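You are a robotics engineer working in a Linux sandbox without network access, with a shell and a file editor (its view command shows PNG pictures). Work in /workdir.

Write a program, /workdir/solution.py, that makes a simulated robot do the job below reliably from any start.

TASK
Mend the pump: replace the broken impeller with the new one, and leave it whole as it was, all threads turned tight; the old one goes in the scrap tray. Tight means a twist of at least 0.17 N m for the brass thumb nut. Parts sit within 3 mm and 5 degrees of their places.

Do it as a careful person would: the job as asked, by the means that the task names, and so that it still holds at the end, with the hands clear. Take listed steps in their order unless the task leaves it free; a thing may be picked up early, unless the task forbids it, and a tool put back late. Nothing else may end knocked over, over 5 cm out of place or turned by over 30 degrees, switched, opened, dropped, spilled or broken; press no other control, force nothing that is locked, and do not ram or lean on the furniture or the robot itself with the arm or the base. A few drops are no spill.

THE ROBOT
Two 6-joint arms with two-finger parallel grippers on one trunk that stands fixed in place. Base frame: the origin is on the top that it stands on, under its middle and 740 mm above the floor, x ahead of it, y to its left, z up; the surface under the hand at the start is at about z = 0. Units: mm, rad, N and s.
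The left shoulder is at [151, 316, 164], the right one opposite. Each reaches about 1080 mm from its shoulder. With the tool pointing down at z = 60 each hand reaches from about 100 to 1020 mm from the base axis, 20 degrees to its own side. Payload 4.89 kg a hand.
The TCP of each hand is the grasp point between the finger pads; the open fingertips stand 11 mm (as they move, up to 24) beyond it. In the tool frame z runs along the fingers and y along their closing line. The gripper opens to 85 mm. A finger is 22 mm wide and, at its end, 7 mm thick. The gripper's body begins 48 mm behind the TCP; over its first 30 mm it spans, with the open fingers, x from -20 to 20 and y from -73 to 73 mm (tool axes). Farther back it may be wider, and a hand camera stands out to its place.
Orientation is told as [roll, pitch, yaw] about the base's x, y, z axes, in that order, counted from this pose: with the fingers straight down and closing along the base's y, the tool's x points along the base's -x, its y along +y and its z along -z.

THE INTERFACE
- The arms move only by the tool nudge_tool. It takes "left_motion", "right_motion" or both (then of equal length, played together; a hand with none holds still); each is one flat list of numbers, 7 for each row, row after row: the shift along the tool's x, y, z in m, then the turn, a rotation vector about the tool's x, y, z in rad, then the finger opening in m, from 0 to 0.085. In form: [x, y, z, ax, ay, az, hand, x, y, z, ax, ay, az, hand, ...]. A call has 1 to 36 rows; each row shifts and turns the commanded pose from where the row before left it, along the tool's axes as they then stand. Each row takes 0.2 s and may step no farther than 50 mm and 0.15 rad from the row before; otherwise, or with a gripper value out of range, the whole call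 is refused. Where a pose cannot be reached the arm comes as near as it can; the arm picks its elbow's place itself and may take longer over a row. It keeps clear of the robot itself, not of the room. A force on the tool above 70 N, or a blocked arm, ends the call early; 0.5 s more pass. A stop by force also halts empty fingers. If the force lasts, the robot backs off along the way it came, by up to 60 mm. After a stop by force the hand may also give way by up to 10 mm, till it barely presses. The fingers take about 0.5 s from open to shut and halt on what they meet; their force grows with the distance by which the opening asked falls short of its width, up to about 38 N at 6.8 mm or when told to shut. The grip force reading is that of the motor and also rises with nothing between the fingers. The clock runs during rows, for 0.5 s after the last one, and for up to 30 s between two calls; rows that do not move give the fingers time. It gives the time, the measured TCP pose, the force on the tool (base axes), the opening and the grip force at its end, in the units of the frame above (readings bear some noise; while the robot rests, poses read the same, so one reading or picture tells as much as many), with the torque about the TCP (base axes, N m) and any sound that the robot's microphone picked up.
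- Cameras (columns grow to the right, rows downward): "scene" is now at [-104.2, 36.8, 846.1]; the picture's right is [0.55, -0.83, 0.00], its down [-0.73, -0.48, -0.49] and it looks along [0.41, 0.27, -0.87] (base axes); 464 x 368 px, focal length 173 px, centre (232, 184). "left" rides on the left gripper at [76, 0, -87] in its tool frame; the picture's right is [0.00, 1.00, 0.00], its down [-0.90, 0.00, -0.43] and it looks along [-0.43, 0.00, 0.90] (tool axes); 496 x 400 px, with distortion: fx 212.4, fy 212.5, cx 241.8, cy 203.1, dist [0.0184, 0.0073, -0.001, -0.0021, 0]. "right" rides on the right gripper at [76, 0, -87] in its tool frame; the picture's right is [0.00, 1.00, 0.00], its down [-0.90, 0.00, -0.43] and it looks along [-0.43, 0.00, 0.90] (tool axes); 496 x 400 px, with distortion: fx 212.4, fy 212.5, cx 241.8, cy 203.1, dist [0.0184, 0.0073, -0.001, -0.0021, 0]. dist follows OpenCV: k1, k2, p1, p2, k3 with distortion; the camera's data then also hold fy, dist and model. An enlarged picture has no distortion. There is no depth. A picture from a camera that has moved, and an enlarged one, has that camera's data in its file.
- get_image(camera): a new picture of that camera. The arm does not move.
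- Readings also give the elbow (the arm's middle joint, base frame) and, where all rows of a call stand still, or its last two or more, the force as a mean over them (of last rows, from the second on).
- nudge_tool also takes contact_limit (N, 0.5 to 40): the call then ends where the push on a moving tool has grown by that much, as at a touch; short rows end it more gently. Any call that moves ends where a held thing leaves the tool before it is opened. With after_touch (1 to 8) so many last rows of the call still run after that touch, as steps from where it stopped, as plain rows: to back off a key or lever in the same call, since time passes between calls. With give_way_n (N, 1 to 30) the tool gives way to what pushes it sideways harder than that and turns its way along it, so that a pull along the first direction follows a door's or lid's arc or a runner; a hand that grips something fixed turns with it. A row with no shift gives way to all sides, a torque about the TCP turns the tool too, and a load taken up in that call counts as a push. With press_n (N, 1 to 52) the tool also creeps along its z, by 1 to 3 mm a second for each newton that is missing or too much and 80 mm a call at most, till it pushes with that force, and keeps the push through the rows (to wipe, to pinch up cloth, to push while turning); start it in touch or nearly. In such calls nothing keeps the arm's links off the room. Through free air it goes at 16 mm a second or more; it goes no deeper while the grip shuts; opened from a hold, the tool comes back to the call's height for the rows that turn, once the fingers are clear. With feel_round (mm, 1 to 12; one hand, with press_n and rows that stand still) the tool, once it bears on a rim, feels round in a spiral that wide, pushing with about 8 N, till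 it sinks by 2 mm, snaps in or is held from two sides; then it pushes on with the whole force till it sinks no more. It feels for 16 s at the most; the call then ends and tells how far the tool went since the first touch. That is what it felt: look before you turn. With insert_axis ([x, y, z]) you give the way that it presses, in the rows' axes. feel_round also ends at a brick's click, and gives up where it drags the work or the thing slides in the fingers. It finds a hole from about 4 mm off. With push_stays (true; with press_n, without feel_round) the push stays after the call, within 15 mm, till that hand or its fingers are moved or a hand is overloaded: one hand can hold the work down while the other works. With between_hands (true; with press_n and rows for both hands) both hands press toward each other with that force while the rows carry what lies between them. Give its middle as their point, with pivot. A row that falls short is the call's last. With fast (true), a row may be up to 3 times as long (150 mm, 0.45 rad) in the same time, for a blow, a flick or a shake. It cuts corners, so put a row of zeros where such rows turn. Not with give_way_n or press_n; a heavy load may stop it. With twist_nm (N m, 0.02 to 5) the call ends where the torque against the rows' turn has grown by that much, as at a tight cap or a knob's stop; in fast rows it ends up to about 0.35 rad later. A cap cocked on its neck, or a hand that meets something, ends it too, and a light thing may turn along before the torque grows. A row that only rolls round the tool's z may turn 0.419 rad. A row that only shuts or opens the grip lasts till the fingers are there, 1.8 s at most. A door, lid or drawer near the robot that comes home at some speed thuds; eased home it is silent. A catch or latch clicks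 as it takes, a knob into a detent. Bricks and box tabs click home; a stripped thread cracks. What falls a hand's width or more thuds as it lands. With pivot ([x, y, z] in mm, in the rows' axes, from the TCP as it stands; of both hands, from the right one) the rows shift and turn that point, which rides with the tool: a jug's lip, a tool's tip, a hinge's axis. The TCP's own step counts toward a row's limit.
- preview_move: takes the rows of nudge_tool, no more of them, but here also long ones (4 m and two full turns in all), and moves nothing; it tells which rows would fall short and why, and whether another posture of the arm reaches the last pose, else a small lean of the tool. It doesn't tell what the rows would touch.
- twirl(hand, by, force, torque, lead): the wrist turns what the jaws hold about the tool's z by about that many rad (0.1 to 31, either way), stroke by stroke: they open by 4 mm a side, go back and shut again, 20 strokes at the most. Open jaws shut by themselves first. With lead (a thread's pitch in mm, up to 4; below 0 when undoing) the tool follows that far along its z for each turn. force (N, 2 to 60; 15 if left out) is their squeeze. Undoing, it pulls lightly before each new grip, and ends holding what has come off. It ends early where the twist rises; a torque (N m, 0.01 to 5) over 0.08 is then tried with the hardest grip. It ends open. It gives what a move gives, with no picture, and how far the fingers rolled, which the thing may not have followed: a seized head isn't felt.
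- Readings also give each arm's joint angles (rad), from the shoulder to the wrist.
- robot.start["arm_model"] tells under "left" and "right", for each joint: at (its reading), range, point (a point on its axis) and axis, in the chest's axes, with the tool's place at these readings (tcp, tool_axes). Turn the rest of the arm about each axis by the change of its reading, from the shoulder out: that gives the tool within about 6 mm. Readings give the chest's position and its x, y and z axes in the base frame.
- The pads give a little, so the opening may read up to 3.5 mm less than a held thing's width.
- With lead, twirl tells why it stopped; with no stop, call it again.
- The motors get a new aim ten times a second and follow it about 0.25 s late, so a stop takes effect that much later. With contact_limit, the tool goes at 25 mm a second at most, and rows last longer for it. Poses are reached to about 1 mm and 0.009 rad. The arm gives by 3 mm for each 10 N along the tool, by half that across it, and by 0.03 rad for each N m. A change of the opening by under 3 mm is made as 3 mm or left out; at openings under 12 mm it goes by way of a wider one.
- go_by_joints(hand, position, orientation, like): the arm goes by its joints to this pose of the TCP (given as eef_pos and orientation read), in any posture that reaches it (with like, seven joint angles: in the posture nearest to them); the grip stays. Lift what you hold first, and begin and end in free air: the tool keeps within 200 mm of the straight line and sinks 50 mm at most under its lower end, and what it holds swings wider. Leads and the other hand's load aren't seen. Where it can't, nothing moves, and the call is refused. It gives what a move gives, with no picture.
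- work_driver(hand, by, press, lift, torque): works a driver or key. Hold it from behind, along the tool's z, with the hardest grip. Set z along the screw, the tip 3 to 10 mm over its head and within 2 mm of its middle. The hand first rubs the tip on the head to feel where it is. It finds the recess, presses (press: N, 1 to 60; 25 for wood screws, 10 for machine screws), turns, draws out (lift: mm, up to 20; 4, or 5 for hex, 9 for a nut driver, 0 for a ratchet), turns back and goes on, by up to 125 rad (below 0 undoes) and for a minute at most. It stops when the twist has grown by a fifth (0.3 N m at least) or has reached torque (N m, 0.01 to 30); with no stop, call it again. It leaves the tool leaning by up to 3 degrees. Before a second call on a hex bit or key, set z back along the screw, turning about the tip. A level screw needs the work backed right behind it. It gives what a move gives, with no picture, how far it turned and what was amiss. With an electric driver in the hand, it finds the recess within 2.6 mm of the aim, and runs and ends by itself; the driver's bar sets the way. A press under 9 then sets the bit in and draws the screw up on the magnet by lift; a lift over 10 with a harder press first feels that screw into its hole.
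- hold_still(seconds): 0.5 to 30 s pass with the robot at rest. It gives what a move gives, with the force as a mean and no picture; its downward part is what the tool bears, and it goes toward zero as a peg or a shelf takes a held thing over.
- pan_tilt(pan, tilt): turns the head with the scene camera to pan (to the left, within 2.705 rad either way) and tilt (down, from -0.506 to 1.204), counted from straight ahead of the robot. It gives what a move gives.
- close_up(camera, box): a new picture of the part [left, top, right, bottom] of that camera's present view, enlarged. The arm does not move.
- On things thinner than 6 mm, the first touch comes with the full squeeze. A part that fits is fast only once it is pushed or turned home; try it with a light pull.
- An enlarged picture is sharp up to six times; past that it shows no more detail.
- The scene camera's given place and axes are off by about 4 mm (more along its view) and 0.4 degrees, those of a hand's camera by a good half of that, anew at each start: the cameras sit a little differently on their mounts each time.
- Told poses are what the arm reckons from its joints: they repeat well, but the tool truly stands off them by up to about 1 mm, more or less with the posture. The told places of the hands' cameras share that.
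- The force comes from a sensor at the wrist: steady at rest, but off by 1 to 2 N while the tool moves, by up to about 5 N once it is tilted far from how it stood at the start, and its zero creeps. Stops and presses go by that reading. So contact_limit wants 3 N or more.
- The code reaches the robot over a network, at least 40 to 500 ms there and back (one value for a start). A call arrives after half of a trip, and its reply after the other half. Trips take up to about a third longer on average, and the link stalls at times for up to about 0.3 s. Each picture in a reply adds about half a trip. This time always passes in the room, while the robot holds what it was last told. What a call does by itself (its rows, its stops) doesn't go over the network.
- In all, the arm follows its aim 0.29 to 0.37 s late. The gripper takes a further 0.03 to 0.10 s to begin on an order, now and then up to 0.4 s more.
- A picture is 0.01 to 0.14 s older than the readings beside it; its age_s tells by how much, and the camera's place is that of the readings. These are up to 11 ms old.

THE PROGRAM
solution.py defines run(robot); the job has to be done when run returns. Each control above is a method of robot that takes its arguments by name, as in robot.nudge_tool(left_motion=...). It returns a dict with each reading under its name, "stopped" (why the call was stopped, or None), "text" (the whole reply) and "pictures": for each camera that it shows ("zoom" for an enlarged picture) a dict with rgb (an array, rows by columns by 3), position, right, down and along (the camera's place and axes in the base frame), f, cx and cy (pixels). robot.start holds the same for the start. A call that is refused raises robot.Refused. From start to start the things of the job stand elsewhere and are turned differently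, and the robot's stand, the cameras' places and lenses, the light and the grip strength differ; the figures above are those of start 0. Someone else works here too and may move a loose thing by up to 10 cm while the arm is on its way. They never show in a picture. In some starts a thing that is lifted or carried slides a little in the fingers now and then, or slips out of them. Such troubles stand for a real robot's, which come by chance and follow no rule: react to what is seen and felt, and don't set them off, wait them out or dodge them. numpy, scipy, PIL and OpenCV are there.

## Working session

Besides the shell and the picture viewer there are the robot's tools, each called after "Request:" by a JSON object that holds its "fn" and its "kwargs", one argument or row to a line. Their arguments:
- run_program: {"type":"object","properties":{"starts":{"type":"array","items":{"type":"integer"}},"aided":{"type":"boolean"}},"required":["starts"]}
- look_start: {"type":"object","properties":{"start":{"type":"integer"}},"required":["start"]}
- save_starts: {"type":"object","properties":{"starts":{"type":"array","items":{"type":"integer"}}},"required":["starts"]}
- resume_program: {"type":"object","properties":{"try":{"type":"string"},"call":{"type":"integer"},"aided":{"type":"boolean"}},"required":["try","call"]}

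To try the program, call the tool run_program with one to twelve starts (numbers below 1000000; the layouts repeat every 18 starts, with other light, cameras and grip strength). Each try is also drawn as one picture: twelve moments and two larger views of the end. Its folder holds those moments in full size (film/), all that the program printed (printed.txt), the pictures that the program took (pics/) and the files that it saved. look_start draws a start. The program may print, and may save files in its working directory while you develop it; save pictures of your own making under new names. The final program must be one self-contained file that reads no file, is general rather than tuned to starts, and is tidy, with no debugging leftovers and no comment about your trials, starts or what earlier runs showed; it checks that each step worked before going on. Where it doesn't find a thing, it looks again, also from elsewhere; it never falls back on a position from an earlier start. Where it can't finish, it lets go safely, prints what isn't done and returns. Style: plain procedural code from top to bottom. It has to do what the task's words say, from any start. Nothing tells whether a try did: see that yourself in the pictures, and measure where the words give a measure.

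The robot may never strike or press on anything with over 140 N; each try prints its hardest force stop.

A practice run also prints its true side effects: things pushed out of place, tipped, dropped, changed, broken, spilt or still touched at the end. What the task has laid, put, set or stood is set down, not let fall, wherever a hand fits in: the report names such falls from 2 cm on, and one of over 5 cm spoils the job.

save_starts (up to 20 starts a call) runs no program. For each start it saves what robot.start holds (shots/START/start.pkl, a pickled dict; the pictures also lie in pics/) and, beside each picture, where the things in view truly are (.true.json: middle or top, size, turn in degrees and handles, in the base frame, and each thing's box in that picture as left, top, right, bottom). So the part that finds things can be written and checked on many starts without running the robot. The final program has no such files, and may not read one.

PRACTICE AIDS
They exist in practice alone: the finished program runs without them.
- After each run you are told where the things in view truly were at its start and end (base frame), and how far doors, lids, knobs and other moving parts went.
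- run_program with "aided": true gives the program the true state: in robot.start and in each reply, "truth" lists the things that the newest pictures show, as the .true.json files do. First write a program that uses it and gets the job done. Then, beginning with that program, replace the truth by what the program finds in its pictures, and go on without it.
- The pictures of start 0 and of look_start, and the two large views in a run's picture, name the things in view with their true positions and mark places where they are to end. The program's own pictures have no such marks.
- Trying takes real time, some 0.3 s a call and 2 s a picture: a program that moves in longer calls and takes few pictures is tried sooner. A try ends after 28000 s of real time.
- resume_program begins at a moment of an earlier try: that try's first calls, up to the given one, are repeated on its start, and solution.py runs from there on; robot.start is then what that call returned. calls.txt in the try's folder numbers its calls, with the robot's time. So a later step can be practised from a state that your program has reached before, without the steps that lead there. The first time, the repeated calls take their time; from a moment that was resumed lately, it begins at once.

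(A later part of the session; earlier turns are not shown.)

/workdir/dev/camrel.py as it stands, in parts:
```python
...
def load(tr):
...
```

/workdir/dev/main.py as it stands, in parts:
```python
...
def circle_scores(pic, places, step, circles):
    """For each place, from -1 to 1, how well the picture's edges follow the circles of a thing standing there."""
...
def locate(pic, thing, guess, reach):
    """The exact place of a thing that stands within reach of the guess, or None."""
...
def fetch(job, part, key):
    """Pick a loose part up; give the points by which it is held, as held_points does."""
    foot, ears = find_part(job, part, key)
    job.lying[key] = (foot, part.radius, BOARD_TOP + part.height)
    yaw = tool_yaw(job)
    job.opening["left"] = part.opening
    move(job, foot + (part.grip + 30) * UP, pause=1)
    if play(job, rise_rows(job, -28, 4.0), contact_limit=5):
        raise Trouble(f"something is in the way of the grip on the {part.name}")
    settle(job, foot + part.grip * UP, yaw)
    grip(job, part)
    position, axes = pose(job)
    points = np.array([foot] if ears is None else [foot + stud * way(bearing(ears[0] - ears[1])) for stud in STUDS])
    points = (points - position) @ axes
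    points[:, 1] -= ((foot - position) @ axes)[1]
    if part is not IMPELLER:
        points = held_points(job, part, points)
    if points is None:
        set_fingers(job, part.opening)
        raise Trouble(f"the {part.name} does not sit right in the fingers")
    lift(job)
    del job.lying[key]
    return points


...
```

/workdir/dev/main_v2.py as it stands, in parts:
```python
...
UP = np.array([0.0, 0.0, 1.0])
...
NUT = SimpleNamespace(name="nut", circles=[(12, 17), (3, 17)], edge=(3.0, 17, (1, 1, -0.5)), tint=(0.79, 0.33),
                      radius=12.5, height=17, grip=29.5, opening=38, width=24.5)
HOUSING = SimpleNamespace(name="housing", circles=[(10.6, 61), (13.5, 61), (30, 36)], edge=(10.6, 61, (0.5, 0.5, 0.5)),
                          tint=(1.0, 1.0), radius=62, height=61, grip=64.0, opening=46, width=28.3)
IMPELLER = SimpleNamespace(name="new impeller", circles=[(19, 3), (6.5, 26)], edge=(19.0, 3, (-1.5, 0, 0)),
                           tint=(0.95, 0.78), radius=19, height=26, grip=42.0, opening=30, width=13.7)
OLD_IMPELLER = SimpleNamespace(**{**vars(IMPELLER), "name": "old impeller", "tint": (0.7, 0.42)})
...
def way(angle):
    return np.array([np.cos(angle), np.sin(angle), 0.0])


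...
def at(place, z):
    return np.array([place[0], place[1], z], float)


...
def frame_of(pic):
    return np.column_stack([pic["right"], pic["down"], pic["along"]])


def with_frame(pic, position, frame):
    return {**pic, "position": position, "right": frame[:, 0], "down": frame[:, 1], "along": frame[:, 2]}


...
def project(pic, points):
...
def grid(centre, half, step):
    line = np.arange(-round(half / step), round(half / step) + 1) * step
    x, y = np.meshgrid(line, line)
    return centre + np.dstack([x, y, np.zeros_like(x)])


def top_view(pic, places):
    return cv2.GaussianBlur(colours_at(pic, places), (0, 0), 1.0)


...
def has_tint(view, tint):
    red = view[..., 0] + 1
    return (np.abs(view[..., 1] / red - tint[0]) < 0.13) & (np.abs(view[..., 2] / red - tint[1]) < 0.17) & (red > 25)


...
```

```bash
cd /workdir; cat > dev/fitdev.py <<'E'
import sys,pickle,glob,time
sys.path.insert(0,'dev')
from main_v2 import *
from scipy.fft import fft2, ifft2
np.set_printoptions(precision=1,suppress=True,linewidth=200)
NUT.outline=[(7,0),(7,7),(12.3,7),(12.3,17)]; NUT.bores=[(3,0),(3,17)]
IMPELLER.outline=OLD_IMPELLER.outline=[(19,0),(19,3),(13,14),(6.7,15),(6.7,25.5)]
HOUSING.outline=[(30,0),(30,36),(13.5,37),(13.5,61)]
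NUT.rims=[(3,0),(7,0),(12.3,7),(12.3,17),(3,17)]
IMPELLER.rims=OLD_IMPELLER.rims=[(3.5,0),(19,0),(19,3),(6.7,25.5)]
HOUSING.rims=[(26.5,0),(30,0),(30,36),(13.5,61),(10.6,61)]
W=float(sys.argv[1]) if len(sys.argv)>1 else 0.5
def unit(v): return v/np.linalg.norm(v)
def ring_points(part, rings, middle, axis):
    across = unit(np.cross(axis, [0.3, 0.9, 0.0]))
    angles = np.arange(64)[:, None] * np.pi / 32
    ring = np.cos(angles) * across + np.sin(angles) * np.cross(axis, across)
    return np.array([middle + (z - part.height / 2) * axis + radius * ring for radius, z in rings])
def likeness(view, part, middle, axis):
    u, v = project(view, ring_points(part, part.rims, middle, axis))
    tangent = np.roll(u + 1j * v, 1, 1) - np.roll(u + 1j * v, -1, 1)
    edges = np.zeros((128, 128), np.complex64)
    np.add.at(edges, (np.int32(v + 0.5) % 128, np.int32(u + 0.5) % 128), -np.exp(2j * np.angle(tangent)) / u.size)
    rings = np.int32(np.dstack(project(view, ring_points(part, part.outline, middle, axis))) + 0.5)
    body = np.zeros((128, 128), np.float32)
    for pair in zip(rings, rings[1:]):
        cv2.fillConvexPoly(body, cv2.convexHull(np.vstack(pair)), 1)
    halo = cv2.dilate(body, np.ones((11, 11))) - body
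    return edges, body / body.sum() - halo / halo.sum()
def fit_pose(pics, part, guess):
    step = max(part.rims)[0] / 22
    middles = guess + 1.5 * step * np.mgrid[-15:16, -15:16, -15:16].reshape(3, -1).T
    views = []
    for pic in pics:
        along = unit(guess - pic["position"])
        right = unit(np.cross(pic["down"], along))
        view = with_frame({"f": np.linalg.norm(guess - pic["position"]) / step, "cx": 64, "cy": 64},
                          pic["position"], np.column_stack([right, np.cross(along, right), along]))
        colours = top_view(pic, guess + grid(np.zeros(3), 64 * step, step)[:128, :128] @ frame_of(view).T)
        gy, gx = np.gradient(np.log(colours + 20), axis=(0, 1))
        field = ((gx + 1j * gy) ** 2).sum(2) / ((gx * gx + gy * gy).sum(2) + 0.04 ** 2)
        u, v = np.int32(np.round(project(view, middles)) - 64) % 128
        views.append((view, fft2(np.complex64([field, W*has_tint(colours, part.tint)])), v * 128 + u))
    best = (0.0, guess, UP)
    for z, angle in zip(np.linspace(-1, 1, 1200), 2.39996 * np.arange(1200)):
        axis = np.sqrt(1 - z * z) * way(angle) + z * UP
        scores = 0.0
        for view, spectra, index in views:
            scores = scores + ifft2((spectra * fft2(likeness(view, part, guess, axis)).conj()).sum(0)).real.ravel()[index] / len(views)
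        if scores.max() > best[0]:
            best = (scores.max(), middles[scores.argmax()], axis)
    return best
P={p.name:p for p in (NUT,HOUSING,IMPELLER,OLD_IMPELLER)}
def groups(pat):
  for f in sorted(glob.glob(pat)):
    D=pickle.load(open(f,'rb')); G={}
    for d in D:
        if d['tag']=='zoom': G.setdefault(d['n'],[]).append(d)
    for n,g in G.items(): yield f[5:17],g
def one(a):
    name,g=a
    rng=np.random.default_rng(1)
    t=g[0]['true']; part=P[g[0]['part']]; c=np.array(t['centre'])
    pics=[d['pic'] for d in g][:3]
    t0=time.time(); s,m,ax=fit_pose(pics,part,c+rng.uniform(-.5,.5,3)*max(part.rims)[0])
    s2,_,_=fit_pose(pics,part,c+np.array([1.9,1.9,0])*max(part.rims)[0])
    return f"{name} {part.name:13s} z{c[2]:.0f} score {s:.2f} off-target {s2:.2f} err {m-c} tilt {np.degrees(np.arccos(ax[2])):.0f} true {t['tilt']} {(time.time()-t0)/2:.1f}s"
if __name__=='__main__':
    from multiprocessing import Pool
    cv2.setNumThreads(1)
    A=[a for a in groups('runs/021_start*/drops.pkl') if a[1][0]['true']['centre'][2]!=122]
    with Pool(2) as p: print('\n'.join(p.map(one,A)))
E
time OMP_NUM_THREADS=1 python3 dev/fitdev.py 0.5
```

```text
021_start0/d new impeller  z24 score 0.87 off-target 0.31 err [-1.1  0.8 -0.3] tilt 3 true 0 1.9s
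021_start0/d nut           z20 score 0.89 off-target 0.19 err [ 0.1  1.3 -0.2] tilt 0 true 0 1.8s
021_start0/d housing       z42 score 0.82 off-target 0.34 err [  6.5 -11.    1.6] tilt 3 true 0 1.9s
021_start1/d new impeller  z13 score 0.76 off-target 0.32 err [ 0.2 -0.5 -0.3] tilt 0 true 0 1.9s
021_start1/d nut           z24 score 0.67 off-target 0.47 err [ 0.1 -0.3  0.7] tilt 89 true 90 1.9s
021_start1/d nut           z20 score 1.03 off-target 0.18 err [1.  0.5 0.7] tilt 177 true 180 1.8s
021_start1/d housing       z42 score 0.82 off-target 0.37 err [  8.5 -11.    1.6] tilt 8 true 0 1.9s
021_start1/d old impeller  z27 score 0.88 off-target 0.44 err [1.5 0.8 1. ] tilt 117 true 115 1.9s
021_start10/ new impeller  z24 score 0.83 off-target 0.35 err [0.2 0.8 1. ] tilt 0 true 0 1.8s
021_start10/ housing       z42 score 0.78 off-target 0.36 err [  6.5 -11.    3.6] tilt 6 true 0 1.8s
021_start17/ new impeller  z24 score 0.88 off-target 0.40 err [ 0.2  0.8 -0.3] tilt 3 true 0 1.9s
021_start17/ nut           z20 score 0.92 off-target 0.30 err [-0.7  0.5  0.7] tilt 6 true 0 1.9s
021_start17/ housing       z42 score 0.84 off-target 0.37 err [  6.5 -13.1   3.6] tilt 3 true 0 1.8s
021_start2/d new impeller  z24 score 0.90 off-target 0.36 err [ 0.2 -0.5 -1.6] tilt 0 true 0 1.9s
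021_start2/d housing       z36 score 0.70 off-target 0.29 err [-7.8  3.3  7.7] tilt 132 true 132 1.9s
021_start3/d new impeller  z24 score 0.82 off-target 0.29 err [ 0.2  0.8 -0.3] tilt 0 true 0 1.9s
021_start4/d new impeller  z24 score 0.92 off-target 0.34 err [ 0.2  0.8 -0.3] tilt 0 true 0 1.9s
021_start4/d nut           z20 score 0.92 off-target 0.22 err [ 1.  -0.3 -0.2] tilt 0 true 0 1.9s
021_start4/d housing       z138 score 0.56 off-target 0.32 err [ 10.6 -11.    3.6] tilt 17 true 20 2.0s
021_start5/d new impeller  z24 score 0.90 off-target 0.46 err [ 0.2 -0.5 -0.3] tilt 0 true 0 2.0s
021_start5/d housing       z42 score 0.88 off-target 0.37 err [  8.5 -11.   -0.4] tilt 3 true 0 1.9s
021_start6/d new impeller  z24 score 0.82 off-target 0.35 err [0.2 0.8 1. ] tilt 0 true 0 1.9s
021_start7/d new impeller  z24 score 0.85 off-target 0.31 err [ 0.2 -0.5 -0.3] tilt 0 true 0 1.9s
021_start7/d housing       z109 score 0.67 off-target 0.44 err [ 6.5 -9.   7.7] tilt 16 true 4 1.9s
021_start8/d new impeller  z24 score 0.89 off-target 0.31 err [-1.1 -0.5  1. ] tilt 0 true 0 1.9s
021_start8/d housing       z47 score 0.75 off-target 0.38 err [10.6 -9.   5.7] tilt 19 true 19 1.9s
021_start9/d new impeller  z24 score 0.90 off-target 0.32 err [ 0.2 -0.5 -0.3] tilt 0 true 0 1.9s
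021_start9/d housing       z42 score 0.82 off-target 0.37 err [  8.5 -13.1   3.6] tilt 3 true 0 2.0s
real	1m0.937s
user	1m45.671s
sys	0m0.234s
```

```bash
cd /workdir; for s in 0 3 4 6 10 11 14; do echo "== $s"; awk '/==== step 7/{p=1} p' runs/020_start$s/log.txt | grep -E "= (feel_down|held_points)" | cut -c1-120 | tr -s ' ' | tr '\n' ';' | sed 's/= feel_down \[\]/FD/g; s/= held_points/HP/g' | cut -c1-600; echo; done; cat > /tmp/ud.py <<'E'
import sys; sys.path.insert(0,'dev'); sys.argv=sys.argv[:1]
from fitdev import *
for name,g in groups('runs/021_start*/drops.pkl'):
    t=g[0]['true']
    if g[0]['part']=='nut' and t['centre'][2]<50:
        for d in g[:3]:
            guess=at(t['centre'],11); pl=grid(guess,20,0.4)
            sc=[circle_scores(d['pic'],pl,0.4,[c]) for c in NUT.circles+[(7,17)]]
            tot=(sc[0]+sc[1])/2; i=np.unravel_index(tot.argmax(),tot.shape)
            print(name,t['tilt'],[round(float(s[i]),2) for s in sc], locate(d['pic'],NUT,guess,12))
E
python3 /tmp/ud.py
```

```text
== 0
 HP ['housing'] [[-54.6 -0.44 63.41]; HP ['housing'] [[-54.44 -0.33 63.41]; FD None; FD 137.28000000000003; HP ['nut'] [[-0.42 -0.07 29.78]]; HP ['nut'] [[-0.41 -0.09 29.78]]; FD 143.54000000000002; HP ['nut'] [[-0.41 -0.01 29.78]]; HP ['nut'] [[-0.32 -0.14 29.78]]; FD 144.01000000000002;

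== 3
 HP ['housing'] [[-53.91 0.08 63.7 ]; HP ['housing'] [[-53.92 0.02 63.7 ]; FD None; FD 137.68; HP ['nut'] [[ 0.21 0.05 30. ]]; HP ['nut'] [[ 0.24 -0.03 30. ]]; FD 143.34; HP ['nut'] [[-0.16 -0.1 29.7 ]]; HP ['nut'] [[-0.17 -0.15 29.7 ]]; FD 143.74;

== 4
 HP ['housing'] [[-53.47 0.09 64.02]; HP ['housing'] [[-53.48 0.15 64.02]; FD None; FD None; FD 72.28; HP ['housing'] [[-54.02 0.14 63.76]; HP ['housing'] [[-53.79 -0.1 63.76]; FD None; FD 138.69000000000003; HP ['nut'] [[-0.08 0.07 29.83]]; HP ['nut'] [[-0.14 0.02 29.83]]; FD 144.47; HP ['nut'] [[-0.54 0.08 30.23]]; HP ['nut'] [[-0.41 0.08 30.23]]; FD 144.67000000000002;

== 6
 HP ['housing'] [[-54.55 -0.06 64.26]; HP ['housing'] [[-54.6 -0.25 64.26]; FD None; FD 138.42; HP ['nut'] [[ 0.27 -0.13 30.1 ]]; HP ['nut'] [[ 0.31 -0.15 30.1 ]]; FD 143.75; HP ['nut'] [[ 0. -0.12 29.6 ]]; HP ['nut'] [[-0.14 -0.08 29.6 ]]; FD 143.95;

== 10
 HP ['housing'] [[-53.94 -0.13 63.46]; HP ['housing'] [[-53.72 -0.29 63.46]; FD None; FD 137.75; HP ['nut'] [[ 0.08 0.03 30.08]]; HP ['nut'] [[ 0.03 -0.02 30.08]]; FD 143.58; HP ['nut'] [[-0.03 0.05 29.18]]; HP ['nut'] [[-0.19 0. 29.18]]; FD 143.49999999999997;

== 11
 HP ['housing'] [[-54.67 0.1 63.82]; HP ['housing'] [[-54.75 -0.05 63.82]; FD None; FD 137.81; HP ['nut'] [[-0.17 -0.09 29.71]]; HP ['nut'] [[-0.23 0.02 29.71]]; FD 143.01999999999998; HP ['nut'] [[-0.16 -0.11 29.51]]; HP ['nut'] [[-0.18 -0.03 29.51]]; FD 146.68; FD 40.59999999999999; HP ['nut'] [[ 0.16 -0.07 30.11]]; HP ['nut'] [[ 0.07 -0.16 30.11]]; FD 143.89;

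== 14
 HP ['housing'] [[-54.44 0.02 63.68]; HP ['housing'] [[-54.5 0.17 63.68]; FD None; FD 138.07; HP ['nut'] [[ 0.12 0.17 29.89]]; HP ['nut'] [[ 0.09 0.15 29.89]]; FD 143.41; HP ['nut'] [[-0.43 0.07 29.29]]; HP ['nut'] [[-0.56 0.06 29.29]]; FD 143.57;

021_start0/d 0 [0.76, 0.99, 0.0] [317.5  75.   11. ]
021_start0/d 0 [0.84, 0.99, 0.0] [318.2  75.5  11. ]
021_start0/d 0 [0.77, 0.99, -0.01] [317.6  75.4  11. ]
021_start1/d 90 [-0.02, 0.7, -0.16] None
021_start1/d 90 [0.56, 0.4, 0.3] None
021_start1/d 90 [0.53, 0.26, 0.09] None
021_start1/d 180 [0.68, 0.99, 0.71] [188.5  83.   11. ]
021_start1/d 180 [0.31, 0.99, 0.6] [188.4  83.1  11. ]
021_start1/d 180 [0.33, 0.98, 0.64] [188.4  83.1  11. ]
021_start17/ 0 [0.79, 0.99, -0.01] [263.8 155.5  11. ]
021_start17/ 0 [0.87, 0.99, -0.0] [263.9 156.1  11. ]
021_start17/ 0 [0.9, 0.99, -0.01] [263.4 155.5  11. ]
021_start4/d 0 [0.81, 0.99, 0.0] [248.9 126.8  11. ]
021_start4/d 0 [0.84, 0.97, -0.0] [248.2 127.1  11. ]
021_start4/d 0 [0.84, 0.98, -0.0] [249.1 126.9  11. ]
```

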